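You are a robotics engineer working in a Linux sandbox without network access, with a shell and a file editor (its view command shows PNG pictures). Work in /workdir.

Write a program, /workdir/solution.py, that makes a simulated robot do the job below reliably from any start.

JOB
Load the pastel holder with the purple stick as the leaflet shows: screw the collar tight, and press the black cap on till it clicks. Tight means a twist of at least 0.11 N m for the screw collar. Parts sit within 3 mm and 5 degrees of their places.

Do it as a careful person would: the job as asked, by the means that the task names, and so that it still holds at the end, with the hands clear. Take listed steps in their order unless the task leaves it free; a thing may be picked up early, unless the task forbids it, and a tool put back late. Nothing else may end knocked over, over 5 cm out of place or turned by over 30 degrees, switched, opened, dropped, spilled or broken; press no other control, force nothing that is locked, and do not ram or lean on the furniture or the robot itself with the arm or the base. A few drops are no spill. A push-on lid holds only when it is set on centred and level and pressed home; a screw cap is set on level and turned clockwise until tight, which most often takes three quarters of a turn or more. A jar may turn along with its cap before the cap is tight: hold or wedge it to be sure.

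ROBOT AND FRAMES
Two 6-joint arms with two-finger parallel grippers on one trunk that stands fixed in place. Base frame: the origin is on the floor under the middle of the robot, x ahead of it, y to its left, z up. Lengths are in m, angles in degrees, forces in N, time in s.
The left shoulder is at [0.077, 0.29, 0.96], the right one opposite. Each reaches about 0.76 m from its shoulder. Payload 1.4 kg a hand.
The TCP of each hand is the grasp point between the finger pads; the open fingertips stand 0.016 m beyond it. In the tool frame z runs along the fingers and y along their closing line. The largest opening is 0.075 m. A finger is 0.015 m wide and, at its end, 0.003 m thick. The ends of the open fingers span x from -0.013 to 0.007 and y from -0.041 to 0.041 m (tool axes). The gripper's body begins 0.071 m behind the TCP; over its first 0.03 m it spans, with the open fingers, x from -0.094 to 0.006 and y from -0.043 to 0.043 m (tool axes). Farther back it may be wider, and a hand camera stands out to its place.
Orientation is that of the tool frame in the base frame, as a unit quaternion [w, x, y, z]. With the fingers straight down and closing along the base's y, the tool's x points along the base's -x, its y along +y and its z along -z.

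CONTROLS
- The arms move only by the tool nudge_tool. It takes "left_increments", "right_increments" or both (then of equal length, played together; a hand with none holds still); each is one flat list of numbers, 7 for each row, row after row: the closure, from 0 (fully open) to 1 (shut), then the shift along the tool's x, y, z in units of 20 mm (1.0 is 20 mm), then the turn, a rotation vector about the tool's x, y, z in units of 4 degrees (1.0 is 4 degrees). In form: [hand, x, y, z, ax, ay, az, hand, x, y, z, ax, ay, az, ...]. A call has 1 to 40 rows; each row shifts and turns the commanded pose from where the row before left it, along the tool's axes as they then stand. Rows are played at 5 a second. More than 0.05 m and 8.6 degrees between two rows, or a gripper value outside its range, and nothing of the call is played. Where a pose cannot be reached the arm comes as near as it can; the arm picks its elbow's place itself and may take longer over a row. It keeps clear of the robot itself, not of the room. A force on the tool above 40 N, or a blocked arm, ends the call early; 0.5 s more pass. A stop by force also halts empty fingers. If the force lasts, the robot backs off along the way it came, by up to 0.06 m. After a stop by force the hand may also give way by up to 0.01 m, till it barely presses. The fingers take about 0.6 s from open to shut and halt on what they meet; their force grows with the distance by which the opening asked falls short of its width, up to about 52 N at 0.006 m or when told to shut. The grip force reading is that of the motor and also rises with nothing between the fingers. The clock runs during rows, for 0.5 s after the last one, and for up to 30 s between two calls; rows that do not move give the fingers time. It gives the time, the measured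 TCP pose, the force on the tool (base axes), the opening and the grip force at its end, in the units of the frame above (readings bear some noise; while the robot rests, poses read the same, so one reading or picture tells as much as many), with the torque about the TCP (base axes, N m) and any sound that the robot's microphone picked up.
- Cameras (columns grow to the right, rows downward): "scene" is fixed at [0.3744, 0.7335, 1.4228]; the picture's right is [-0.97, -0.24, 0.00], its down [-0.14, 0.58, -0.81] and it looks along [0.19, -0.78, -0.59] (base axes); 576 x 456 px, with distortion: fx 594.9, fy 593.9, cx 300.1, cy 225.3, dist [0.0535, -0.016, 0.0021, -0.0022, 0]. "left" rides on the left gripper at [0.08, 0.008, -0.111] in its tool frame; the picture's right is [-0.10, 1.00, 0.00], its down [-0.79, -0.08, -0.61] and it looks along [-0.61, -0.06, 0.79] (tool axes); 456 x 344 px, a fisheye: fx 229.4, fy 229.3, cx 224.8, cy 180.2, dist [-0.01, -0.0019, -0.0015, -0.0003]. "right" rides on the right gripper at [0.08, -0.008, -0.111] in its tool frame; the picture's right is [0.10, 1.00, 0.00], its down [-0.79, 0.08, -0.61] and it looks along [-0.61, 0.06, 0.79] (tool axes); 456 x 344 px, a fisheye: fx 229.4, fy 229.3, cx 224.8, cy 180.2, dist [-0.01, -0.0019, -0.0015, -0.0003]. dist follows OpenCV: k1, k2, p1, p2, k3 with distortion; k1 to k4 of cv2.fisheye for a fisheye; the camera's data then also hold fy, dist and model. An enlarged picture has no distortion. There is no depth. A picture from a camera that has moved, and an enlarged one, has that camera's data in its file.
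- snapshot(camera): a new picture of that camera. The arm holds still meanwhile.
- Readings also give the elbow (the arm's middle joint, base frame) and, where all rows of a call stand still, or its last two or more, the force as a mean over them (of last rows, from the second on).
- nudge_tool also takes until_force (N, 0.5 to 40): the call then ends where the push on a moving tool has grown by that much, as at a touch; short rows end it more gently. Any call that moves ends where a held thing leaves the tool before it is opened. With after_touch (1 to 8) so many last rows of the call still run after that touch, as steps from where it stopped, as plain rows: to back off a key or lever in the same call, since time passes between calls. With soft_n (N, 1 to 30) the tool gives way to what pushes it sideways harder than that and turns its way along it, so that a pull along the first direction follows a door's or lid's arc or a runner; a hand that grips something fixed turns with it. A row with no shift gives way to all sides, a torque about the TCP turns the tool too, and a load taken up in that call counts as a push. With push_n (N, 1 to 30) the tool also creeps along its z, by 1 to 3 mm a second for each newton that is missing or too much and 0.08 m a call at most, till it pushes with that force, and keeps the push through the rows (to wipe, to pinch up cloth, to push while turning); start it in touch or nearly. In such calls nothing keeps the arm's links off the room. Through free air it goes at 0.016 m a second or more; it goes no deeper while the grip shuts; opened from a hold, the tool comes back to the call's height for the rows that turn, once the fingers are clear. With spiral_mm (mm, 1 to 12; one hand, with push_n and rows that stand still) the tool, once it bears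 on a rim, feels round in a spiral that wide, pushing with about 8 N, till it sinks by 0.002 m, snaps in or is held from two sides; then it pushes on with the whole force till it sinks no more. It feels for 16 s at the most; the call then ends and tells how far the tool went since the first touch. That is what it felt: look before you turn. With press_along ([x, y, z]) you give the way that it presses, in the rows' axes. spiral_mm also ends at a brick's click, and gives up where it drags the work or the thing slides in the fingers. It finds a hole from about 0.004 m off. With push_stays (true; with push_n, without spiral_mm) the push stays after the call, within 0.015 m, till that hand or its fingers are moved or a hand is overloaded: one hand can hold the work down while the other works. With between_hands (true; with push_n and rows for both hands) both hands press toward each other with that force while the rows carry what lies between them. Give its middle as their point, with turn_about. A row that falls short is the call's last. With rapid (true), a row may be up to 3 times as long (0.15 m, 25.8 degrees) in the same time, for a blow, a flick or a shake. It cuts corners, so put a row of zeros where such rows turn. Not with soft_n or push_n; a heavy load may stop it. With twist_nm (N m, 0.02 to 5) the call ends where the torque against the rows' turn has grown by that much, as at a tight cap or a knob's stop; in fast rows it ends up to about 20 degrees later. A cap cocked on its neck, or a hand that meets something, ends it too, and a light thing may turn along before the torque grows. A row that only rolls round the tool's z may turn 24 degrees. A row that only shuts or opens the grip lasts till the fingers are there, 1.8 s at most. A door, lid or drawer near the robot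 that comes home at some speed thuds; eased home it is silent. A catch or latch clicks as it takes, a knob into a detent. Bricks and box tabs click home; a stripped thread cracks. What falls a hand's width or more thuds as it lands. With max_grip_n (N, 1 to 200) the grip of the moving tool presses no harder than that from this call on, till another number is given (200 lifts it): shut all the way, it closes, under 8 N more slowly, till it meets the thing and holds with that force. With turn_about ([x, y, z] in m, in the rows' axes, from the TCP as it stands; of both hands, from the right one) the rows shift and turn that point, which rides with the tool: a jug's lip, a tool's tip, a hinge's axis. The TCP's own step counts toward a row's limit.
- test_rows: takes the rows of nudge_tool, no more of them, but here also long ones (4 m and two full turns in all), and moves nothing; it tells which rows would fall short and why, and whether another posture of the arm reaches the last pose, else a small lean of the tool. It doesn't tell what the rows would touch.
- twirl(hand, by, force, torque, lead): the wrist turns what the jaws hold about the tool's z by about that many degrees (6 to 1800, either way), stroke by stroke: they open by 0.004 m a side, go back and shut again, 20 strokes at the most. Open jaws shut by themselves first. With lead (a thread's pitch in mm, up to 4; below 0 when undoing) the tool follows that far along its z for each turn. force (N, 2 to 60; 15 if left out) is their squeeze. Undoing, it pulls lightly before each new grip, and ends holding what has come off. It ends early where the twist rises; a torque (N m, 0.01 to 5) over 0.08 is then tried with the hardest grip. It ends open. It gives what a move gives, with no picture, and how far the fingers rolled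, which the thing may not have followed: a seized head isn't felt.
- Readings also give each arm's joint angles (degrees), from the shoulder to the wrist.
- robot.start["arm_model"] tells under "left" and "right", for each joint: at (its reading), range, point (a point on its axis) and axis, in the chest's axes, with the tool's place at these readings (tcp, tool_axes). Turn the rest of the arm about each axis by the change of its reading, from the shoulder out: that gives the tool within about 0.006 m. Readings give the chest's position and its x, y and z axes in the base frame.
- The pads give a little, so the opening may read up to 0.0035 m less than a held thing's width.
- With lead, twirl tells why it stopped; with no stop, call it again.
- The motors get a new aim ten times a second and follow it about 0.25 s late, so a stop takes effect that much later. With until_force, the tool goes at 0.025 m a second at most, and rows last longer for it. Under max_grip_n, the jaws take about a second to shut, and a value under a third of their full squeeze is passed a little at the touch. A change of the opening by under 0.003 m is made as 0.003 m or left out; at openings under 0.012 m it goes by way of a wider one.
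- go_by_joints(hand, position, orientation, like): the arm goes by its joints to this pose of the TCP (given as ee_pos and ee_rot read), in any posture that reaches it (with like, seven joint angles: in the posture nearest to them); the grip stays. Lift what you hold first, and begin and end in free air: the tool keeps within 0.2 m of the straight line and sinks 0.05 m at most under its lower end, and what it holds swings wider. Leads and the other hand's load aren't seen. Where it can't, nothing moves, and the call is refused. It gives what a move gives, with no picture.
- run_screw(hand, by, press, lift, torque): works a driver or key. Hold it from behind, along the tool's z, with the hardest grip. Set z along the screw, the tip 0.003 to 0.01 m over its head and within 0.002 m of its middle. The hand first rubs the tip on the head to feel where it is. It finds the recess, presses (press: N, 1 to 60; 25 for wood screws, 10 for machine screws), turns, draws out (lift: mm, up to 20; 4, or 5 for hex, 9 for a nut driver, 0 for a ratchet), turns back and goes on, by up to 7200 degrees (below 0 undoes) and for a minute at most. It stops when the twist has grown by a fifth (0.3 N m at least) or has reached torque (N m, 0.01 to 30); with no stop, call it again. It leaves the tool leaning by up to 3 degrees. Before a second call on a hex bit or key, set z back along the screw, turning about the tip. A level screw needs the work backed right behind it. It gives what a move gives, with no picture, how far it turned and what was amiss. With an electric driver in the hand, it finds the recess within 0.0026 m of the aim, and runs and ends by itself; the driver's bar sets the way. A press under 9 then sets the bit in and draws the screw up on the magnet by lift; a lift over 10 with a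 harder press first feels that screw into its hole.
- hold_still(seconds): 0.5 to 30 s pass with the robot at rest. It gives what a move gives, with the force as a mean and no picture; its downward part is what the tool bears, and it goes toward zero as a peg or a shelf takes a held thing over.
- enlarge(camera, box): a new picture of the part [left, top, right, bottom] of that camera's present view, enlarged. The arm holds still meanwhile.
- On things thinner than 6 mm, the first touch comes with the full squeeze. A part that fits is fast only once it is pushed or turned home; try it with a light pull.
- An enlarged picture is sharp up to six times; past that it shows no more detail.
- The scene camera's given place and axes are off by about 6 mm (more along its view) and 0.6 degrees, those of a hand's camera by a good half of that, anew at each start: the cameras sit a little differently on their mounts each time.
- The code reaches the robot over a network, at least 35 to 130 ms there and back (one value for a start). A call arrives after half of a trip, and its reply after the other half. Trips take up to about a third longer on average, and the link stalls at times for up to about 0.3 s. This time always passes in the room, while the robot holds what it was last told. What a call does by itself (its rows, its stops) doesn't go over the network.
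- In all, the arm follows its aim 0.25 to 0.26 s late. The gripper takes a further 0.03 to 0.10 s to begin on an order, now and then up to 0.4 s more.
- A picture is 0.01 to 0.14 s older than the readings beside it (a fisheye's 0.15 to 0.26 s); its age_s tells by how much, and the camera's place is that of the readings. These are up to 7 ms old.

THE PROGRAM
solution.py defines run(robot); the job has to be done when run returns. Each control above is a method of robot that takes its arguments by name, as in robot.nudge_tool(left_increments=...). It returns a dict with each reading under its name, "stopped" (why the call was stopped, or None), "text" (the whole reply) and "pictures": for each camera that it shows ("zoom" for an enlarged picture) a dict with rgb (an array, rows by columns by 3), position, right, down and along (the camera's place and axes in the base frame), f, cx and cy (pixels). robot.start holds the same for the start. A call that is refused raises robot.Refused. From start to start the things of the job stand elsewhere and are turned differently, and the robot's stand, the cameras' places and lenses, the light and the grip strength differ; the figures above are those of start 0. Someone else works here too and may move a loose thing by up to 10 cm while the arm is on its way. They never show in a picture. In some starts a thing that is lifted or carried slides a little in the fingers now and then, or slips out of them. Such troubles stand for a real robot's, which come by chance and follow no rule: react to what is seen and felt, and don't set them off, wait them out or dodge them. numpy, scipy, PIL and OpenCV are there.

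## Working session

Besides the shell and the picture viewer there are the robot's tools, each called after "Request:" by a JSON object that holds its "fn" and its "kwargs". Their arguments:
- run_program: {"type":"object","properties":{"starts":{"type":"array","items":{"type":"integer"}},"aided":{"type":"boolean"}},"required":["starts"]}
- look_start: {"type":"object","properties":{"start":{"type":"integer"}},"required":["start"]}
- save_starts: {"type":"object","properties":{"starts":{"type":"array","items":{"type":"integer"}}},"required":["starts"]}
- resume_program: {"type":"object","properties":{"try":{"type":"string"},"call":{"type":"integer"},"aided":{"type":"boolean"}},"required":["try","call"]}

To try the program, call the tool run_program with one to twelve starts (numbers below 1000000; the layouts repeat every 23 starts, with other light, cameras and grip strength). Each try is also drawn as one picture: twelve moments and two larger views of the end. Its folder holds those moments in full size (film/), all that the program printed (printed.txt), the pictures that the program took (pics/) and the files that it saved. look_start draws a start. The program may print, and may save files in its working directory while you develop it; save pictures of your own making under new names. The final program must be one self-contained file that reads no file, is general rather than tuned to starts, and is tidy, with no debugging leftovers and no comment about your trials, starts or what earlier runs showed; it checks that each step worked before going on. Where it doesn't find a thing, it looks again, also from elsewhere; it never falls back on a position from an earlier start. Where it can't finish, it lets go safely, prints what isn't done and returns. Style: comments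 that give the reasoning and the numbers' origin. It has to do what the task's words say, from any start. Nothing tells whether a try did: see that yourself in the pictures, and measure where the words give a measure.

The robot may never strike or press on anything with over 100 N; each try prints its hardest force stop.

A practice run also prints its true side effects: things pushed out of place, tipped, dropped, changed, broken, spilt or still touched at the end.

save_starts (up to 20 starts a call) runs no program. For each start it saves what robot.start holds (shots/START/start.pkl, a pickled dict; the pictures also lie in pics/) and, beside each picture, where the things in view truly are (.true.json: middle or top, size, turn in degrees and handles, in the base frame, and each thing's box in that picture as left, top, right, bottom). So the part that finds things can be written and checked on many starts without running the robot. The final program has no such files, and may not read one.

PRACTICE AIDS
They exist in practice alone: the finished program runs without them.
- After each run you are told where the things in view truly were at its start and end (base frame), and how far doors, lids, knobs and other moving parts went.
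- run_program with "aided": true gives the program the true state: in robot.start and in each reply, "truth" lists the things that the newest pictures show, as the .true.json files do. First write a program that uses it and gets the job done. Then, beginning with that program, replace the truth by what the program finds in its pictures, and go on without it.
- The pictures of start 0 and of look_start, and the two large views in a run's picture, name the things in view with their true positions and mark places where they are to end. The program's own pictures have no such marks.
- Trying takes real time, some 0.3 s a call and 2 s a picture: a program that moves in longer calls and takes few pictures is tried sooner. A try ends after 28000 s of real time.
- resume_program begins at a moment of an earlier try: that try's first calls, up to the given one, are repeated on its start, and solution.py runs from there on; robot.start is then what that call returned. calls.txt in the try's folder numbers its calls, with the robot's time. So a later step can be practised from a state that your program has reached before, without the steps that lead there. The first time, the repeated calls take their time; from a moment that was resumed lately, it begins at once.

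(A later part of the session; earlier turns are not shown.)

```bash
cd /workdir; cat src/d_arm.py
```

```text
# ---------------------------------------------------------------- cameras and arms

class Errors:
    """A linear Kalman filter for the errors of a camera's place and of the arm that carries it."""

    def __init__(self, mean, sd):
        self.x, self.cov = np.array(mean, float), np.diag(np.square(sd))

    def learn(self, B, noise, found, info):
        """found: the twist from the predicted to the fitted camera; info: what the edges gave."""
        S = B @ self.cov @ B.T + noise
        gain = self.cov @ B.T @ np.linalg.inv(S)
        self.x = self.x + gain @ found
        self.cov = self.cov - gain @ (S - np.linalg.inv(np.linalg.inv(S) + info)) @ gain.T


JOINTS = [0, 1, 3, 4, 5, 6]  # of the seven listed angles, the third never moves
SHOULDER, ELBOW, PITCH, SWIVEL = 1, 2, 3, 4
STIFFNESS = np.array([80, 80, 80, 10, 10, 10])  # N m per radian: the torque read against a joint's lag
MID_POSTURE = np.array([30, 35, 75, 45, 90, 0]) * DEG
OPEN = 0.075


class Arm:
    """Kinematics, calibration and motion of one arm. Poses are true ones unless called 'read'."""

    def __init__(self, rig, hand):
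        self.rig, self.hand = rig, hand
        start = rig.reply
        model = start['arm_model'][hand]
        chest = pose(Rotation.from_matrix(np.array(start['chest axes']).T).as_matrix(), start['chest position'])
        self.zero = np.radians(model['at'])[JOINTS]
        self.axes = unit(np.array(model['axis'])[JOINTS]) @ chest[:3, :3].T
        self.points = apply(chest, np.array(model['point'])[JOINTS])
        self.limits = np.radians(model['range'])[JOINTS]
        self.home = chest @ pose(Rotation.from_matrix(np.array(model['tool_axes']).T).as_matrix(), model['tcp'])
        self.base = self.points[0]
        self.side = np.sign(self.base[1])
        # Columns: per joint an offset, a gain, a bow, a sag under load and a backlash; then the
        # base's place and lean, the two long links' lengths and the camera's mount.
        self.errors = Errors(
            np.r_[np.zeros(18), np.array([0, 0, 0.15, 1, 0.5, 0]) * DEG,
                  np.array([0.2, 0.1, 0.03, 0.03, 0.09, 0.07]) * DEG, np.zeros(13)],
            np.r_[[2 * DEG] * 6, [0.015] * 6, [0.01] * 6, np.array([0.01, 0.2, 0.3, 0.7, 0.7, 0.3]) * DEG,
                  [0.03 * DEG] * 6, [15 * MM] * 3, [1 * DEG] * 2, [2 * MM] * 2,
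                  2.5 * MM, 2.5 * MM, 5.5 * MM, [0.3 * DEG] * 3])
        self.command = self.read_pose()
        self.closure = float(np.clip(1 - self.opening / OPEN, 0, 1))
        self.sense = np.zeros(6)  # the way each joint last moved
        self.drag = np.array([0.3, 1.3, 0.9, 0.8, 0.65, 0.55]) * DEG  # the lag of a moving joint
        self.overshoot = np.zeros(6)  # how far the last fine strokes ended from their aim

    def reading(self, name):
        return self.rig.reply[f'{self.hand}_{name}']

    @property
    def opening(self):
        return self.reading('opening')

    def read_pose(self):
        w, x, y, z = self.reading('ee_rot')
        return pose(Rotation.from_quat([x, y, z, w]).as_matrix(), self.reading('ee_pos'))

    def read_joints(self):
        """The angles, refined by the tool's position, which is read five times as finely."""
        q = np.radians(self.reading('joint angles'))[JOINTS]
        T, J, _ = self.forward(q)
        miss = twist_between(T, self.read_pose())
        W = np.r_[[1 / (0.1 * MM)] * 3, [1 / (0.05 * DEG)] * 3]
        A = J * W[:, None]
        return q + np.linalg.solve(A.T @ A + np.eye(6) / (0.05 * DEG) ** 2, A.T @ (W * miss))

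    def forward(self, q):
        """The read pose at these angles, its Jacobian and a point on each joint's axis."""
        R, p = np.eye(3), np.zeros(3)
        axes, points = np.empty((6, 3)), np.empty((6, 3))
        for j in range(6):
            axes[j], points[j] = R @ self.axes[j], R @ self.points[j] + p
            R = R @ rot(self.axes[j] * (q[j] - self.zero[j]))
            p = points[j] - R @ self.points[j]
        T = pose(R, p) @ self.home
        return T, np.vstack([np.cross(axes, T[:3, 3] - points).T, axes.T]), points

    def rates(self, q, point):
        """How a point of the tool frame moves per radian of each joint."""
        T, J, _ = self.forward(q)
        return J[:3] + np.cross(J[3:].T, T[:3, :3] @ point).T

    def error_rates(self, q, sense):
        """The tool's twist per unit of each of the arm's errors."""
        T, J, points = self.forward(q)
        # Weights (N) of upper arm, forearm, wrist and hand, at their middles: only their ratios matter.
        loads = [(15, (points[1] + points[2]) / 2, 1), (10, (points[2] + points[3]) / 2, 2),
                 (5, points[4], 3), (8, T[:3, 3] - 0.11 * T[:3, 2], 5)]
        moment = np.array([sum(w * np.cross(UP, at - points[j]) @ J[3:, j] for w, at, last in loads if last >= j)
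                           for j in range(6)])
        off = q - MID_POSTURE
        lean = [np.r_[np.cross(e, T[:3, 3] - self.base), e] for e in np.eye(3)[:2]]
        links = [np.r_[unit(points[j + 1] - points[j]), 0, 0, 0] for j in (1, 2)]
        return np.hstack([J, J * off, J * off ** 2, J * moment, -J * sense, np.eye(6)[:, :3],
                          np.array(lean + links).T])

    def error(self, q, sense):
        return self.error_rates(q, sense) @ self.errors.x[:-6]

    def tool(self):
        """Where the tool truly is."""
        return twisted(self.read_pose(), self.error(self.read_joints(), self.sense))

    def solve(self, read, seed):
        """Joint angles for a read pose, or None."""
        q = np.array(seed, float)
        weight = np.array([1, 1, 1, 0.2, 0.2, 0.2])
        for _ in range(25):
            T, J, _ = self.forward(q)
            miss = twist_between(T, read) * weight
            if norm(miss) < 0.02 * MM:
                return q
            J = J * weight[:, None]
            step = J.T @ np.linalg.solve(J @ J.T + 1e-5 * np.eye(6), miss)
            q = np.clip(q + step * min(1, 0.5 / np.abs(step).max()), *self.limits.T)
        return None

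    def postures(self, reads):
        """Joint angles for many read poses (n x 4 x 4) at once, in closed form; NaN where too far.

        The first joint turns a plane that holds the wrist's middle; three joints bend in that plane.
        """
        up = self.axes[0] * np.sign(self.axes[0][2])
        out = unit(flat(self.points[5] - self.base))
        frame = np.array([out, np.cross(up, out), up])
        wrist_home = self.points[4] + self.axes[4] * ((self.points[5] - self.points[4]) @ self.axes[4])
        reads = np.concatenate([reads, [self.home]])
        wrist = (reads[:, :3, :3] @ apply(inverse(self.home), wrist_home) + reads[:, :3, 3] - self.base) @ frame.T
        yaw = np.arctan2(wrist[:, 1], wrist[:, 0])
        R = Rotation.from_rotvec(-yaw[:, None] * UP).as_matrix() @ frame @ reads[:, :3, :3]
        pitch, swivel = np.arctan2(R[:, 2, 2], R[:, 0, 2]), np.arcsin(np.clip(R[:, 1, 2], -1, 1))
        hinge = np.cos(pitch)[:, None] * R[:, 2] - np.sin(pitch)[:, None] * R[:, 0]
        roll = -np.arctan2(hinge[:, 1], hinge[:, 0])
        shoulder, elbow, knuckle = ((self.points[1:4] - self.base) @ frame.T) @ [1, 0, 1j]  # in the plane
        wrist = np.hypot(wrist[:, 0], wrist[:, 1]) + 1j * wrist[:, 2]
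        span = wrist - np.exp(1j * (pitch - pitch[-1])) * (wrist[-1] - knuckle) - shoulder
        upper, fore, far = abs(elbow - shoulder), abs(knuckle - elbow), np.abs(span)
        with np.errstate(invalid='ignore'):
            lift = np.angle(span) + np.arccos((far ** 2 + upper ** 2 - fore ** 2) / (2 * far * upper))
            drop = np.angle(span) - np.arccos((far ** 2 + fore ** 2 - upper ** 2) / (2 * far * fore))
        q = np.stack([yaw, lift, drop - lift, pitch - drop, swivel, roll], 1)
        z = self.home[:3, 2]
        ways = np.array([up, -frame[1], -frame[1], -frame[1], np.cross(z, frame[1]), z])
        q = self.zero + (q[:-1] - q[-1]) * np.sign((ways * self.axes).sum(1))
        middle = self.limits.mean(1)
        return middle + (q - middle + np.pi) % (2 * np.pi) - np.pi

    def strain(self, poses):
        """0 for an easy posture, 1 at 5 degrees from a joint's stop or at a nearly straight elbow."""
        q = self.postures(poses)
        room = np.minimum(q - self.limits[:, 0], self.limits[:, 1] - q) / DEG
        room[:, 2] = np.minimum(room[:, 2], (q[:, 2] / DEG - 25) / 1.5)
        room[:, 4] -= 10  # the wrist locks where this joint nears its stops
        return np.nan_to_num((np.maximum(25 - room.min(1), 0) / 20) ** 2, nan=np.inf)

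    def joints_for(self, T, seed=None, sense=None):
        """Joint angles that truly put the tool at T, or None."""
        sense = self.sense if sense is None else sense
        if seed is None:
            seed = self.postures(T[None])[0]
            if np.isnan(seed).any():
                return None
        for _ in range(2):
            if seed is None:
                return None
            seed = self.solve(twisted(T, -self.error(seed, sense)), seed)
        return seed

    def place_camera(self, view):
        """Corrects a picture of this hand's camera by what is known of the errors."""
        read, tool = self.read_pose(), self.tool()
        mount = self.errors.x[-6:]
        view.T = tool @ inverse(read) @ view.given @ pose(rot(mount[3:]), mount[:3])
        arm = self.error_rates(self.read_joints(), self.sense)
        arm[:3] += np.cross(arm[3:].T, view.eye - tool[:3, 3]).T
        view.rates = np.hstack([arm, block_diag(view.T[:3, :3], view.T[:3, :3])])

    def play(self, reads, **options):
        """Commands these read poses, one a row."""
        for first in range(0, len(reads), 40):
            rows = []
            for T in reads[first:first + 40]:
                step = inverse(self.command) @ T
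                rows += [self.closure, *(step[:3, 3] / 0.02), *(rotvec(step[:3, :3]) / (4 * DEG))]
                self.command = T
            self.rig.call('nudge_tool', **{f'{self.hand}_increments': [float(v) for v in rows]}, **options)
            if self.rig.reply['stopped']:  # the robot then takes the pose that it has as its command
                self.command = self.read_pose()
                break
        return self.rig.reply

    def play_joints(self, path, **options):
        """Commands these joint angles, with rows between where a step would be too long."""
        reads, last = [], self.command
        for q in path:
            T = self.forward(np.clip(q, *self.limits.T))[0]
            reads += between(last, T, 0.045, 8 * DEG)
            last = T
        return self.play(reads, **options)

    def follow(self, path, push=None, ramp=(1, 1)):
        """Takes the joints along the path, each led by the lag that its friction causes.

        Without a push, the lead is taken back at the end, so that friction holds each joint in place.
        A push (force, point in the tool frame) is made by stretching each joint's spring by its
        share: a mere shift of the command would push sideways as much as ahead.
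        """
        path = np.array([self.read_joints(), *path])
        ahead = np.minimum(np.arange(len(path) - 1) + 4, len(path) - 1)
        travel = path[ahead] - path[np.maximum(ahead - 4, 0)]
        ways = np.where(np.abs(travel) > 0.1 * DEG, np.sign(travel), 0)
        for way in ways:
            self.sense = np.where(way, way, self.sense)
        commands = list(path[1:] + ways * self.drag)
        if push is None:
            return self.play_joints(commands + commands[-1:] + [path[-1]] * 2)
        force, point = push
        commands = [command + share * self.rates(q, point).T @ force / STIFFNESS
                    for command, q, share in zip(commands, path[1:], np.linspace(*ramp, len(commands)))]
        return self.play_joints(commands + commands[-1:])

    def press(self, push, start, end):
        """Changes the push from one share of it to another, from where the tool now is."""
        return self.follow([self.read_joints()] * 4, push, (start, end))

    def relax(self):
        self.play_joints([self.read_joints()] * 3)

    def line(self, *targets, step=0.012, turn=4 * DEG):
        """Joint angles along straight lines through the targets."""
        last, q, path = self.tool(), self.read_joints(), []
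        sense = self.sense
        for target in targets:
            end = self.joints_for(target, q)
            if end is not None:
                sense = np.where(np.abs(end - q) > 0.1 * DEG, np.sign(end - q), sense)
            for T in between(last, target, step, turn):
                q = self.joints_for(T, q, sense)
                if q is None:
                    raise Trouble(f'the {self.hand} arm cannot reach {T[:3, 3].round(3)}')
                path.append(q)
            last = target
        return path

    def move(self, *targets, **pace):
        return self.follow(self.line(*targets, **pace))

    def aim(self, tip, goal, within):
        """Brings the tip (a point in the tool frame) onto the arc on which the shoulder alone
        lowers it to the goal. Returns the miss that is left.

        Small steps of many joints end in stick-slip jumps of millimetres. A single joint that backs
        off by a degree and comes again repeats to 0.1 degrees, and friction holds the others.
        """
        for attempt in range(7):
            q, at = self.read_joints(), apply(self.tool(), tip)
            rates = self.rates(q, tip)
            arc = rates[:, SHOULDER] / rates[2, SHOULDER]
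            miss = norm(at + arc * (goal[2] - at[2]) - goal)
            if miss < within * (1 + 0.15 * attempt) or attempt == 6:
                return miss
            # The wrist's pitch moves the tip in and out, unless the hand is level; then the elbow does.
            reach = PITCH if norm(np.cross(arc, rates[:, PITCH])) > 0.12 else ELBOW
            used = [SHOULDER, reach, SWIVEL]
            step, way = np.zeros(6), np.zeros(6)
            step[used] = np.linalg.solve(rates[:, used], goal - at)
            for joint in used[1:]:
                if abs(step[joint]) * norm(np.cross(arc, rates[:, joint])) > 0.4 * within:
                    way[joint] = -np.sign(rates[2, joint]) if abs(rates[2, joint]) > 0.05 else 1.0
            gap = -step[SHOULDER] * rates[2, SHOULDER]
            step *= np.abs(way)
            if gap < 3 * MM:  # the stroke would end too near the goal's height
                step[SHOULDER] = (5 * MM - gap) / rates[2, SHOULDER]
            lead = self.drag * np.where(way, way, np.sign(step))
            end = q + step + lead - np.abs(way) * self.overshoot
            back = np.where(way, q + way * (np.minimum(way * step, 0) - 0.8 * DEG) - lead, end)
            self.play_joints([back] * 3 + [(back + end) / 2] + [end] * 3)
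            self.sense = np.where(lead, np.sign(lead), self.sense)
            self.overshoot += 0.6 * np.abs(way) * np.clip(self.read_joints() - q - step, -DEG, DEG)
            self.relax()

    def sink(self, tip, height):
        """Lowers the tip by the shoulder alone, with 5 N at most. Returns how far it stays too high."""
        q = self.read_joints()
        down = np.eye(6)[SHOULDER] / -self.rates(q, tip)[2, SHOULDER]  # angles per metre
        left = apply(self.tool(), tip)[2] - height
        asked, most = 0.0, left + 8 * MM
        while left > 1 * MM and asked < most:
            steps = np.linspace(asked, min(asked + max(left, 2 * MM), most), 2 + int(left / (2.5 * MM)))
            asked = steps[-1]
            self.sense[SHOULDER] = np.sign(down[SHOULDER])
            self.play_joints([q + np.sign(down) * self.drag + down * d for d in (*steps, asked)])
            left = apply(self.tool(), tip)[2] - height
        self.relax()
        return left

    def grip(self, opening, force=None, rows=3):
        self.closure = float(np.clip(1 - opening / OPEN, 0, 1))
        self.play([self.command] * rows, **({'max_grip_n': force} if force else {}))

    def solids(self):
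        """The hand and the forearm, where they are."""
        points = self.forward(self.read_joints())[2]
        forearm = pose(swing(UP, points[3] - points[2]), points[2])
        return hand_solids(self.opening, self.tool()) + [Thing(FOREARM, forearm)]


def between(A, B, step, turn):
    """Poses on the straight way from A (left out) to B."""
    twist = twist_between(A, B)
    count = max(1, int(np.ceil(max(norm(twist[:3]) / step, norm(twist[3:]) / turn))))
    return [twisted(A, twist * k / count) for k in range(1, count + 1)]


class Rig:
    """The robot's two arms and three cameras."""

    def __init__(self, robot):
        self.robot, self.reply = robot, robot.start
        self.arms = {hand: Arm(self, hand) for hand in ('left', 'right')}
        self.scene_errors = Errors(np.zeros(6), [10 * MM] * 3 + [0.6 * DEG] * 3)
        self.lenses = {name: View(picture) for name, picture in robot.start['pictures'].items()}
        self.mounts = {hand: inverse(arm.read_pose()) @ self.lenses[hand].given for hand, arm in self.arms.items()}
        self.board = None

    def call(self, name, **arguments):
        self.reply = getattr(self.robot, name)(**arguments)

    def errors(self, camera):
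        return self.arms[camera].errors if camera in self.arms else self.scene_errors

    def place(self, camera, view):
        if camera in self.arms:
            self.arms[camera].place_camera(view)
            view.noise = spread(0.25 * MM, 0.05 * DEG)
        else:
            view.T, view.rates = twisted(view.given, self.scene_errors.x), np.eye(6)
            view.noise = spread(0.02 * MM, 0.002 * DEG)
        view.camera = camera
        view.cov = view.rates @ self.errors(camera).cov @ view.rates.T + view.noise
        view.screens = [s for arm in self.arms.values() for s in arm.solids() if s.gap(view.eye) > 5 * MM]
        return view

    def lens(self, camera):
        """The camera as it stands now, without a new picture."""
        view = self.lenses[camera]
        if camera in self.arms:
            view.given = self.arms[camera].read_pose() @ self.mounts[camera]
        return self.place(camera, view)

    def look(self, camera):
        return self.place(camera, View(self.robot.snapshot(camera=camera)['pictures'][camera]))

    def look_at(self, camera, point, width):
        """An enlarged picture, that wide (m) at the point, but at most six times enlarged."""
        lens = self.lens(camera)
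        half = min(max(width / 2 * lens.focal[0] / norm(point - lens.eye), 38), 160)
        middle = np.clip(lens.project(point), half, lens.size - half)
        frame = [int(round(v)) for v in (*(middle - half), *(middle + half))]
        return self.place(camera, View(self.robot.enlarge(camera=camera, box=frame)['pictures']['zoom']))

    def calibrate(self, view, things=()):
        """Learns the camera's errors from the board's outline in this picture."""
        predicted = view.T.copy()
        doubt = np.sqrt(np.trace(view.cov[3:, 3:]) + np.trace(view.cov[:3, :3]) / 0.3 ** 2) * view.focal[0]
        reaches = np.geomspace(np.clip(2 * doubt, 4, 40), 3, 4)
        info, count = locate_camera(view, lambda eye: board_edges(self.board, eye), wood_step, reaches, things)
        if count >= 25:
            self.errors(view.camera).learn(view.rates, view.noise, twist_between(predicted, view.T), info)
            view.cov = np.linalg.inv(np.linalg.inv(view.cov) + info)
        else:
            view.T = predicted
        return count

    def calibrate_mount(self, hand):
        """Learns where the camera sits on its hand from the open fingers' outlines."""
        arm = self.arms[hand]
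        tool = arm.tool()
        view = self.look_at(hand, tool[:3, 3] - 0.006 * tool[:3, 2], 0.125)
        rates, noise = view.rates.copy(), spread(0.2 * MM, 0.02 * DEG)
        rates[:, :-6] = 0
        view.cov = rates @ arm.errors.cov @ rates.T + noise
        predicted = view.T.copy()
        info, count = locate_camera(view, lambda eye: finger_edges(tool, arm.opening), dark_step,
                                    (40, 20, 10, 5, 3), screened=False)
        if count >= 30:
            arm.errors.learn(rates, noise, twist_between(predicted, view.T), info)
        return count
```

```bash
cd /workdir; cat src/e_plan.py src/f_job.py
```

```text
# ---------------------------------------------------------------- planning

# How high on each part it is held (m from its middle): the fingers must stay clear of what it goes into.
HOLD_HEIGHT = {COLLET: 0.008, STICK: 0.016, COLLAR: -0.002, CAP: 0.004}
PAD = 0.008       # the part's axis passes this far beyond the TCP, half way to the fingertips
SPARE = 0.018     # the fingers come with this much more opening than the part is wide
LEANS = np.radians(np.arange(-135, 136, 7.5))
SPINS = np.radians(np.arange(0, 360, 10))


def grasp_pose(shape, lean, spin=0.0):
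    """The tool in the part's frame."""
    return pose(tool_axes(spin, lean), HOLD_HEIGHT[shape] * UP) @ pose(np.eye(3), -PAD * UP)


GRASPS = {shape: np.array([[grasp_pose(shape, lean, spin) for spin in SPINS] for lean in LEANS])
          for shape in HOLD_HEIGHT}


def way_out(T):
    """The way off a part: between back along the fingers and straight up."""
    return unit(1.5 * UP - T[..., :3, 2])


def pose_costs(arm, poses, opening, obstacles, ways, least=2 * MM):
    """The cost of each tool pose, by the arm's strain and the hand's clearance there and on its ways out."""
    costs = np.zeros(len(poses))
    stations = [poses.copy() for _ in range(3)]
    for station, distance in zip(stations, (0, 0.02, 0.04)):
        station[:, :3, 3] += distance * ways
        costs = np.maximum(costs, arm.strain(station))
    solids = hand_solids(opening)
    tips, rest = solids[:2], solids[2:]
    for station, share in zip(stations, (1, 0, 0)):
        for group, needed, ample in ((rest, 6 * MM, 16 * MM), (tips, least, least + 4 * MM)):
            costs[costs > 1] = np.inf
            live = np.isfinite(costs)
            if live.any():
                gaps = clearance(station[live], group, obstacles)
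                costs[live] += np.where(gaps < needed, np.inf, share * 0.3 * np.maximum(ample - gaps, 0) / (ample - needed))
    return costs


def grasp_costs(arm, part, obstacles, upward=False):
    """The cost of each grasp (by lean and spin) on the part where it is."""
    poses = (part.T @ GRASPS[part.shape]).reshape(-1, 4, 4)
    ways = UP if upward else way_out(poses)
    costs = pose_costs(arm, poses, 2 * part.shape.radius + SPARE, obstacles, ways)
    # A tilted closing line drags the part along its support; a steady wrist is easier on the eye.
    costs += (poses[:, 2, 1] / np.sin(35 * DEG)) ** 2 + 0.1 * (1 - poses[:, :3, 1] @ np.cross(UP, unit(flat(part.at - arm.base))))
    return costs.reshape(len(LEANS), len(SPINS))


def route(arm, goal, solids, obstacles):
    """Joint angles on a clear way to the goal: both ends are raised by the shoulder as far as needed."""
    start, end = arm.read_joints(), arm.joints_for(goal)
    if end is None:
        raise Trouble(f'the {arm.hand} arm cannot reach {goal[:3, 3].round(3)}')
    back = np.eye(6)[1] * np.sign(arm.forward(start)[1][2, 1])
    pace = np.array([3.5, 3.5, 4, 6, 6, 7]) * DEG
    best = None
    for first, second in sorted(np.ndindex(5, 5), key=sum):
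        corners = [start, start + back * first * 7 * DEG, end + back * second * 7 * DEG, end]
        path = [q for a, b in zip(corners, corners[1:])
                for q in np.linspace(a, b, 1 + int(np.ceil(np.abs((b - a) / pace).max())))[1:]]
        fine = np.array([start, *path])
        fine = np.stack([fine[:-1], (fine[:-1] + fine[1:]) / 2], 1).reshape(-1, 6)
        gaps = clearance(np.array([twisted(arm.forward(q)[0], arm.error(q, arm.sense)) for q in (*fine, end)]),
                         solids, obstacles)
        # The arm strays by up to 2 cm under way; near its ends the way may be as tight as they are.
        count = np.arange(len(gaps))
        wanted = np.minimum(0.025, np.minimum(gaps[0] + 0.002 * count, gaps[-1] + 0.002 * count[::-1]))
        shortfall = (wanted - gaps).max()
        if best is None or shortfall < best[0] - 0.002:
            best = shortfall, path, gaps.min() - min(gaps[0], gaps[-1], 0.008)
        if shortfall < 0.001:
            break
    if best[2] < -0.001:
        raise Trouble(f'the {arm.hand} arm finds no clear way to {goal[:3, 3].round(3)}')
    return best[1] or [end]


def viewpoint(arm, point, obstacles, heading, distance, dip):
    """A tool pose whose camera sees the point from about this heading, distance and dip, well clear of all."""
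    poses, costs = [], []
    for turn in np.radians(np.arange(-90, 91, 15)):
        for further in (0, 0.03, 0.06, 0.1):
            for steeper in np.radians([-20, -10, 0, 10, 20]):
                for above in np.radians([10, 25]):  # how far above the picture's middle, clear of the fingers
                    sight = np.cos(dip + steeper) * level(heading + turn) - np.sin(dip + steeper) * UP
                    R = tool_axes(heading + turn, 52 * DEG - (dip + steeper) + above)
                    poses.append(pose(R, point - (distance + further) * sight - R @ arm.rig.mounts[arm.hand][:3, 3]))
                    costs.append(abs(turn) + 8 * further + abs(steeper) + 0.3 * above)
    poses = np.array(poses)
    costs = np.array(costs) + np.where(arm.strain(poses) < 0.8, arm.strain(poses), np.inf)
    order = [i for i in np.argsort(costs) if np.isfinite(costs[i])]
    for i in order:
        eye = apply(poses[i], arm.rig.mounts[arm.hand][:3, 3])
        if (clearance(poses[i:i + 1], hand_solids(OPEN), obstacles)[0] > 0.03
                and not any(o.hides(point[None], eye)[0] for o in obstacles if o.gap(point) > 0.012)):
            return poses[i]
    return None


# ---------------------------------------------------------------- the job

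# The height of each part's middle over the barrel's: the cup is 16 mm deep, the collet's floor 3 mm
# thick, the collar's shoulder comes down on the collet and the cap on the collar's shoulder.
SEATS = {BARREL: 0.0, COLLET: 0.0505, STICK: 0.067, COLLAR: 0.060, CAP: 0.0865}
THREAD = 0.0045   # the collar rests this much higher before it is screwed down
TURNS = 3         # at the thread's pitch of 1.5 mm
# Where each part's close fit begins: its height on the part, and the part whose top it meets there.
FITS = {COLLET: (-0.014, BARREL), STICK: (-0.0275, COLLET), COLLAR: (0.0045, STICK), CAP: (-0.018, COLLAR)}
GRIP_FORCE = {COLLET: 20, STICK: 12, COLLAR: 25, CAP: 20}
EXACT = spread(0.01 * MM, 0.001 * DEG)


class Job:
    def __init__(self, robot):
        self.rig = Rig(robot)
        self.arms = self.rig.arms
        self.loose = {}               # the parts that lie about, where they were last seen
        self.seated = {BARREL: 0.0}   # the parts in the holder, with their heights
        self.held = {}                # for an arm, its part in the tool frame

    # ------------------------------------------------------------ the room

    def other(self, arm):
        return self.arms['left' if arm.hand == 'right' else 'right']

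    def on_axis(self, shape, height):
        return standing(shape, apply(self.rig.board, SOCKET + (BARREL.half + height) * UP))

    def stack(self):
        return {shape: self.on_axis(shape, height) for shape, height in self.seated.items()}

    def fixtures(self):
        board = self.rig.board
        return ([Thing(shape, board) for shape in (BOARD, BLOCK, RACK, LEAFLET)]
                + [standing(STICK, p) for p in apply(board, RACK_STICKS)])

    def around(self, but=None):
        """All that stands around the holder."""
        return self.fixtures() + [part for shape, part in self.loose.items() if shape is not but]

    def things(self, but=None):
        return self.around(but) + list(self.stack().values())

    def floor(self, point):
        """The height of the mat or the board under the point."""
        local = apply(inverse(self.rig.board), point)
        return BOARD_Z if (np.abs(local[:2]) < BOARD_HALF).all() else TABLE_Z

    def load(self, arm):
        """The hand and what it holds, in the tool frame."""
        return hand_solids(arm.opening) + ([self.held[arm]] if arm in self.held else [])

    def travel(self, arm, goal):
        arm.follow(route(arm, goal, self.load(arm), self.things() + self.other(arm).solids()))

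    def park(self, arm):
        goal = pose(tool_axes(-0.2 * arm.side, 20 * DEG), arm.base + [0.28, 0.03 * arm.side, 0.04])
        if norm(arm.tool()[:3, 3] - goal[:3, 3]) > 0.03:
            self.travel(arm, goal)

    def orient(self, arm):
        """Corrects what is known of the arm's errors by the board's outline, as seen from here."""
        held = [part.moved(a.tool()) for a, part in self.held.items()]
        self.rig.calibrate(self.rig.look(arm.hand), self.things()[1:] + held)

    # ------------------------------------------------------------ planning

    def put_costs(self, arm, shape):
        return grasp_costs(arm, self.on_axis(shape, SEATS[shape] + 0.006), self.around(shape), upward=True)

    def plan(self, part):
        """The arm, its grasp on the part and where the part goes: (grasp there, None) for the holder,
        or (grasp there, part) where it must first be laid down turned, to be grasped anew.
        """
        shape, arms = part.shape, list(self.arms.values())
        obstacles = self.things(shape)
        puts = np.array([self.put_costs(arm, shape) + 0.1 * np.abs(LEANS - 35 * DEG)[:, None] for arm in arms])
        takes = np.array([grasp_costs(arm, part, obstacles) for arm in arms])

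        def best(takes, goals):
            total = takes.min(2) + goals.min(2)
            a, k = np.unravel_index(total.argmin(), total.shape)
            return total[a, k], arms[a], GRASPS[shape][k, takes[a, k].argmin()], GRASPS[shape][k, goals[a, k].argmin()]

        plans = [(*best(takes, puts), None)]
        if plans[0][0] > 1.5:
            for rest in self.resting_places(shape, obstacles):
                lays = np.array([grasp_costs(arm, rest, obstacles) for arm in arms])
                cost, *plan = best(takes, lays)
                plans.append((cost + 1.0 + 2 * best(lays, puts)[0], *plan, rest))
        cost, *plan = min(plans, key=lambda plan: plan[0])
        if not np.isfinite(cost):
            raise Trouble(f'no hand can take the {shape.name} where it is')
        return plan

    def resting_places(self, shape, obstacles):
        """The part lying in each direction on the two free spots that are easiest to reach."""
        spots = [apply(self.rig.board, [x, y, 0]) for x in (-0.16, -0.07, -0.02) for y in np.arange(-0.17, 0.18, 0.04)]
        spots = [flat(p) + (self.floor(p) + shape.radius) * UP for p in spots]
        spots = [p for p in spots if min(o.gap(p) for o in obstacles[1:]) > 0.055]
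        for arm in self.arms.values():
            if spots:
                spot = min(spots, key=lambda p: abs(norm(flat(p - arm.base)) - 0.36) + 0.2 * abs(p[1] - arm.base[1]))
                for heading in np.radians(np.arange(0, 360, 45)):
                    yield standing(shape, spot, level(heading))

    # ------------------------------------------------------------ taking

    def approach(self, arm, T, point):
        """Brings the tool down to T, with that point of the tool frame placed to a millimetre."""
        arm.move(shifted(T, 0.03 * way_out(T)), shifted(T, 0.008 * way_out(T)), step=0.008)
        arm.aim(point, apply(T, point), 1.0 * MM)
        arm.sink(point, apply(T, point)[2])

    def take(self, arm, part, grasp):
        """Picks the part up; False if it is not as it was last seen or the fingers miss it."""
        shape = part.shape
        T = part.T @ grasp
        arm.closure = 0.0
        self.park(self.other(arm))
        self.travel(arm, shifted(T, 0.045 * way_out(T)))
        found = self.confirm(arm, part)
        if found is None or norm(found.at - part.at) > 0.012 or angle(found.axis, part.axis) > 12 * DEG:
            return False
        T = shifted(turned(T, swing(part.axis, found.axis), part.at), found.at - part.at)
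        arm.closure = 1 - (2 * shape.radius + SPARE) / OPEN
        self.approach(arm, T, PAD * UP)
        arm.grip(0, GRIP_FORCE[shape], rows=6)
        held = found.moved(inverse(arm.tool()))
        # The pads have centred it and set it square to the closing line.
        self.held[arm] = standing(shape, held.at * [1, 0, 1], held.axis * [1, 0, 1])
        del self.loose[shape]
        if self.holds(arm):
            arm.move(shifted(arm.tool(), 0.04 * UP))
        return self.holds(arm)

    def holds(self, arm):
        """Whether the fingers still stand as wide as the part; the pads give by up to 3.5 mm."""
        return -4 * MM < arm.opening - 2 * self.held[arm].shape.radius < 1.5 * MM

    def let_go(self, arm):
        shape = self.held.pop(arm).shape
        arm.grip(2 * shape.radius + 0.006, rows=2)
        arm.grip(2 * shape.radius + SPARE, rows=1)
        T = arm.tool()
        arm.move(shifted(T, 0.05 * way_out(T)), step=0.008)

    def holding_pose(self, arm, near, point, goal, axis):
        """The tool pose, turned like near, that has the held part along the axis and a point of it at the goal."""
        T = turned(near, swing(self.held[arm].moved(near).axis, axis), near[:3, 3])
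        return shifted(T, goal - apply(T, point))

    def lay(self, arm, rest, grasp):
        """Lays the held part down."""
        middle = self.held[arm].at
        T = self.holding_pose(arm, rest.T @ grasp, middle, rest.at, rest.axis)
        self.travel(arm, shifted(T, 0.04 * UP))
        self.orient(arm)
        arm.move(shifted(T, 0.008 * UP))
        arm.sink(middle, rest.at[2] - 0.5 * MM)
        self.loose[rest.shape] = self.held[arm].moved(arm.tool())
        self.let_go(arm)

    # ------------------------------------------------------------ putting

    def observe(self, arm, point, heading):
        """Sends the other hand to look at the point across this heading."""
        helper = self.other(arm)
        spot = viewpoint(helper, point, self.things() + arm.solids(), heading - helper.side * 90 * DEG, 0.22, 25 * DEG)
        helper.closure = 0.0
        self.travel(helper, spot)
        self.orient(helper)

    def pair(self, arm, point, width):
        """Both hands' enlarged pictures of the point. What is fitted to them is placed as this arm has it."""
        views = [self.rig.look_at(a.hand, point, width) for a in (arm, self.other(arm))]
        views[0].cov = EXACT
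        views[1].cov = views[1].cov + spread(2 * MM, 0.3 * DEG)
        return views

    def stack_cov(self, stack):
        """The parts stray together with the barrel's foot, and each a little within its play."""
        foot = stack[BARREL].end(-1)
        ride = np.vstack([np.block([[np.eye(3), np.cross(np.eye(3), part.at - foot).T], [np.zeros((3, 3)), np.eye(3)]])
                          for part in stack.values()])
        play = [spread(0.3 * MM, (1.5 if shape is STICK else 0.5) * DEG) for shape in stack]
        return ride @ spread(3 * MM, 0.7 * DEG) @ ride.T + block_diag(*play)

    def gauge(self, arm):
        """Measures the held part and the holder under it. Returns the holder's parts."""
        tool, stack = arm.tool(), self.stack()
        part = self.held[arm].moved(tool)
        low, high = stack[BARREL].end(1) - 0.02 * UP, part.end(1)
        views = self.pair(arm, (low + high) / 2, high[2] - low[2] + 0.02)
        R = block_diag(tool[:3, :3], tool[:3, :3])
        in_hand = R @ np.diag(np.r_[2 * MM, 0.7 * MM, 2 * MM, 1 * DEG, 3 * DEG, 1 * DEG] ** 2) @ R.T
        shares = fit_things(views, [part, *stack.values()], block_diag(in_hand, self.stack_cov(stack)), 0.01)
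        self.held[arm] = part.moved(inverse(tool))
        return stack

    def insert(self, arm, grasp):
        """Sets the held part in or on the holder and lets go; False if it will not go on or is lost."""
        shape = self.held[arm].shape
        near = self.on_axis(shape, SEATS[shape]).T @ grasp
        height, mate = FITS[shape]

        def hover(stack, gap):
            top = max((part.end(1) for part in stack.values()), key=lambda p: p[2])
            return self.holding_pose(arm, near, self.held[arm].end(-1), top + gap * UP, UP)

        stack = self.stack()
        self.travel(arm, hover(stack, 0.03))
        arm.move(hover(stack, 0.012))
        self.orient(arm)
        self.observe(arm, stack[mate].end(1), azimuth(near[:3, 2] - near[:3, 0]))
        for attempt in range(5):
            if not self.holds(arm):
                return False
            stack = self.gauge(arm)
            held = self.held[arm]
            tip, mouth = held.at + height * held.axis, stack[mate].end(1)
            if angle(held.moved(arm.tool()).axis, UP) > 3 * DEG:
                arm.move(hover(stack, 0.010), step=0.004)
                continue
            if shape in (COLLAR, CAP):  # these first pass over the stick, with 4 mm or more of room
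                arm.aim(held.end(-1), stack[STICK].end(1), 1.2 * MM)
                arm.sink(held.end(-1), stack[STICK].end(1)[2] - 0.003)
                arm.move(self.holding_pose(arm, near, tip, mouth + 0.006 * UP, UP), step=0.003)
            arm.aim(tip, mouth, 0.4 * MM)
            if arm.sink(tip, mouth[2] - 0.005) < 2 * MM:
                break
            arm.move(hover(stack, 0.010), step=0.004)
        else:
            return False
        # On down, till it is nearly seated or the fingers nearly touch the holder.
        seat = stack[BARREL].at + (SEATS[shape] + (THREAD if shape is COLLAR else 0)) * UP
        T = self.holding_pose(arm, near, held.at, flat(mouth) + seat[2] * UP, UP)
        room = arm.tool()[2, 3] - T[2, 3]
        for gap in np.arange(1 * MM, room - 1 * MM, 1 * MM):
            if clearance(shifted(T, gap * UP)[None], hand_solids(arm.opening), stack.values())[0] > 1.5 * MM:
                arm.move(shifted(T, gap * UP), step=0.003)
                break
        self.let_go(arm)
        self.seated[shape] = SEATS[shape] + (THREAD if shape is COLLAR else 0)
        return True

    def fit(self, shape):
        """Takes the part from wherever it is into the holder."""
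        for attempt in range(8):
            part = self.find(shape)
            arm, grasp, goal_grasp, rest = self.plan(part)
            if not self.take(arm, part, grasp):
                if arm in self.held:
                    self.let_go(arm)
            elif rest is not None:
                self.lay(arm, rest, goal_grasp)
            elif self.insert(arm, goal_grasp):
                return
        raise Trouble(f'the {shape.name} is not in the holder')

    # ------------------------------------------------------------ screwing

    def collar_pose(self, heading, lean):
        return self.stack()[COLLAR].T @ grasp_pose(COLLAR, lean, heading)

    def sweep(self, leans, most):
        """The arm and lean that can turn the collar farthest, with the first and last heading."""
        headings = np.radians(np.arange(110, -111, -5))
        options = []
        for arm in self.arms.values():
            for lean in leans:
                poses = np.array([self.collar_pose(heading, lean) for heading in headings])
                costs = pose_costs(arm, poses, TURNING_OPENING, self.around(), way_out(poses))
                for first, last in zip(*np.triu_indices(len(headings), 3)):
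                    span = headings[first] - headings[last]
                    if span <= most + DEG:
                        options.append((0.3 * costs[first:last + 1].max() - span, arm, lean, headings[first], headings[last]))
        cost, *best = min(options, key=lambda option: option[0])
        if not np.isfinite(cost):
            raise Trouble('no hand can turn the collar')
        return best

    def grip_collar(self, arm, heading, lean):
        T = self.collar_pose(heading, lean)
        arm.aim(PAD * UP, apply(T, PAD * UP) - 0.004 * UP, 1.5 * MM)
        arm.grip(0, 200, rows=2)

    def screw(self):
        arm, lean, first, last = self.sweep(np.radians([35, 45]), 115 * DEG)
        self.park(self.other(arm))
        arm.closure = 1 - TURNING_OPENING / OPEN
        for heading in (last, first):
            T = self.collar_pose(heading, lean)
            self.travel(arm, shifted(T, 0.05 * way_out(T)))
            self.orient(arm)
        arc = np.linspace(first, last, 2 + int((first - last) / (5 * DEG)))
        strokes = int(np.ceil(1.08 * TURNS * 2 * np.pi / (first - last)))
        push = (-9 * UP, PAD * UP)
        for stroke in range(strokes):
            arm.move(*[self.collar_pose(h, lean) for h in (arc[::-1] if stroke else arc[:1])], turn=7 * DEG)
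            arm.grip(0, 200, rows=2)
            arm.press(push, 0.25, 1)
            arm.follow(arm.line(*[self.collar_pose(h, lean) for h in arc[1:]], turn=6 * DEG), push)
            arm.press(push, 0.75, 0)
            arm.grip(TURNING_OPENING, rows=1)
            self.seated[COLLAR] = max(self.seated[COLLAR] - THREAD / strokes, SEATS[COLLAR])
        T = arm.tool()
        arm.move(shifted(T, 0.03 * way_out(T)))

    def tighten(self):
        arm, lean, first, last = self.sweep(np.radians([30, 35, 40]), 40 * DEG)
        self.park(self.other(arm))
        arm.closure = 1 - TURNING_OPENING / OPEN
        T = self.collar_pose(first, lean)
        self.travel(arm, shifted(T, 0.04 * way_out(T)))
        twists = []
        for side in (7, 7):
            arm.move(T, step=0.008)
            arm.grip(0, 200, rows=2)
            push = (side * unit(flat(T[:3, 3] - arm.base)) - 20 * UP, PAD * UP)
            arm.press(push, 0.15, 0.6)
            for _ in range(2):
                arm.press(push, 1, 1)
            wedged = arm.tool()
            middle = apply(wedged, PAD * UP)
            axis = unit(middle - self.stack()[BARREL].end(-1))
            arm.follow(arm.line(*[turned(wedged, rot(axis * a), middle) for a in np.linspace(0, last - first, 12)[1:]]), push)
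            twists.append(arm.reading('ft_torque')[2])
            arm.press(push, 0.75, 0)
            arm.grip(TURNING_OPENING, rows=1)
        T = arm.tool()
        arm.move(shifted(T, 0.05 * way_out(T)))
        return twists


TURNING_OPENING = 0.060
```

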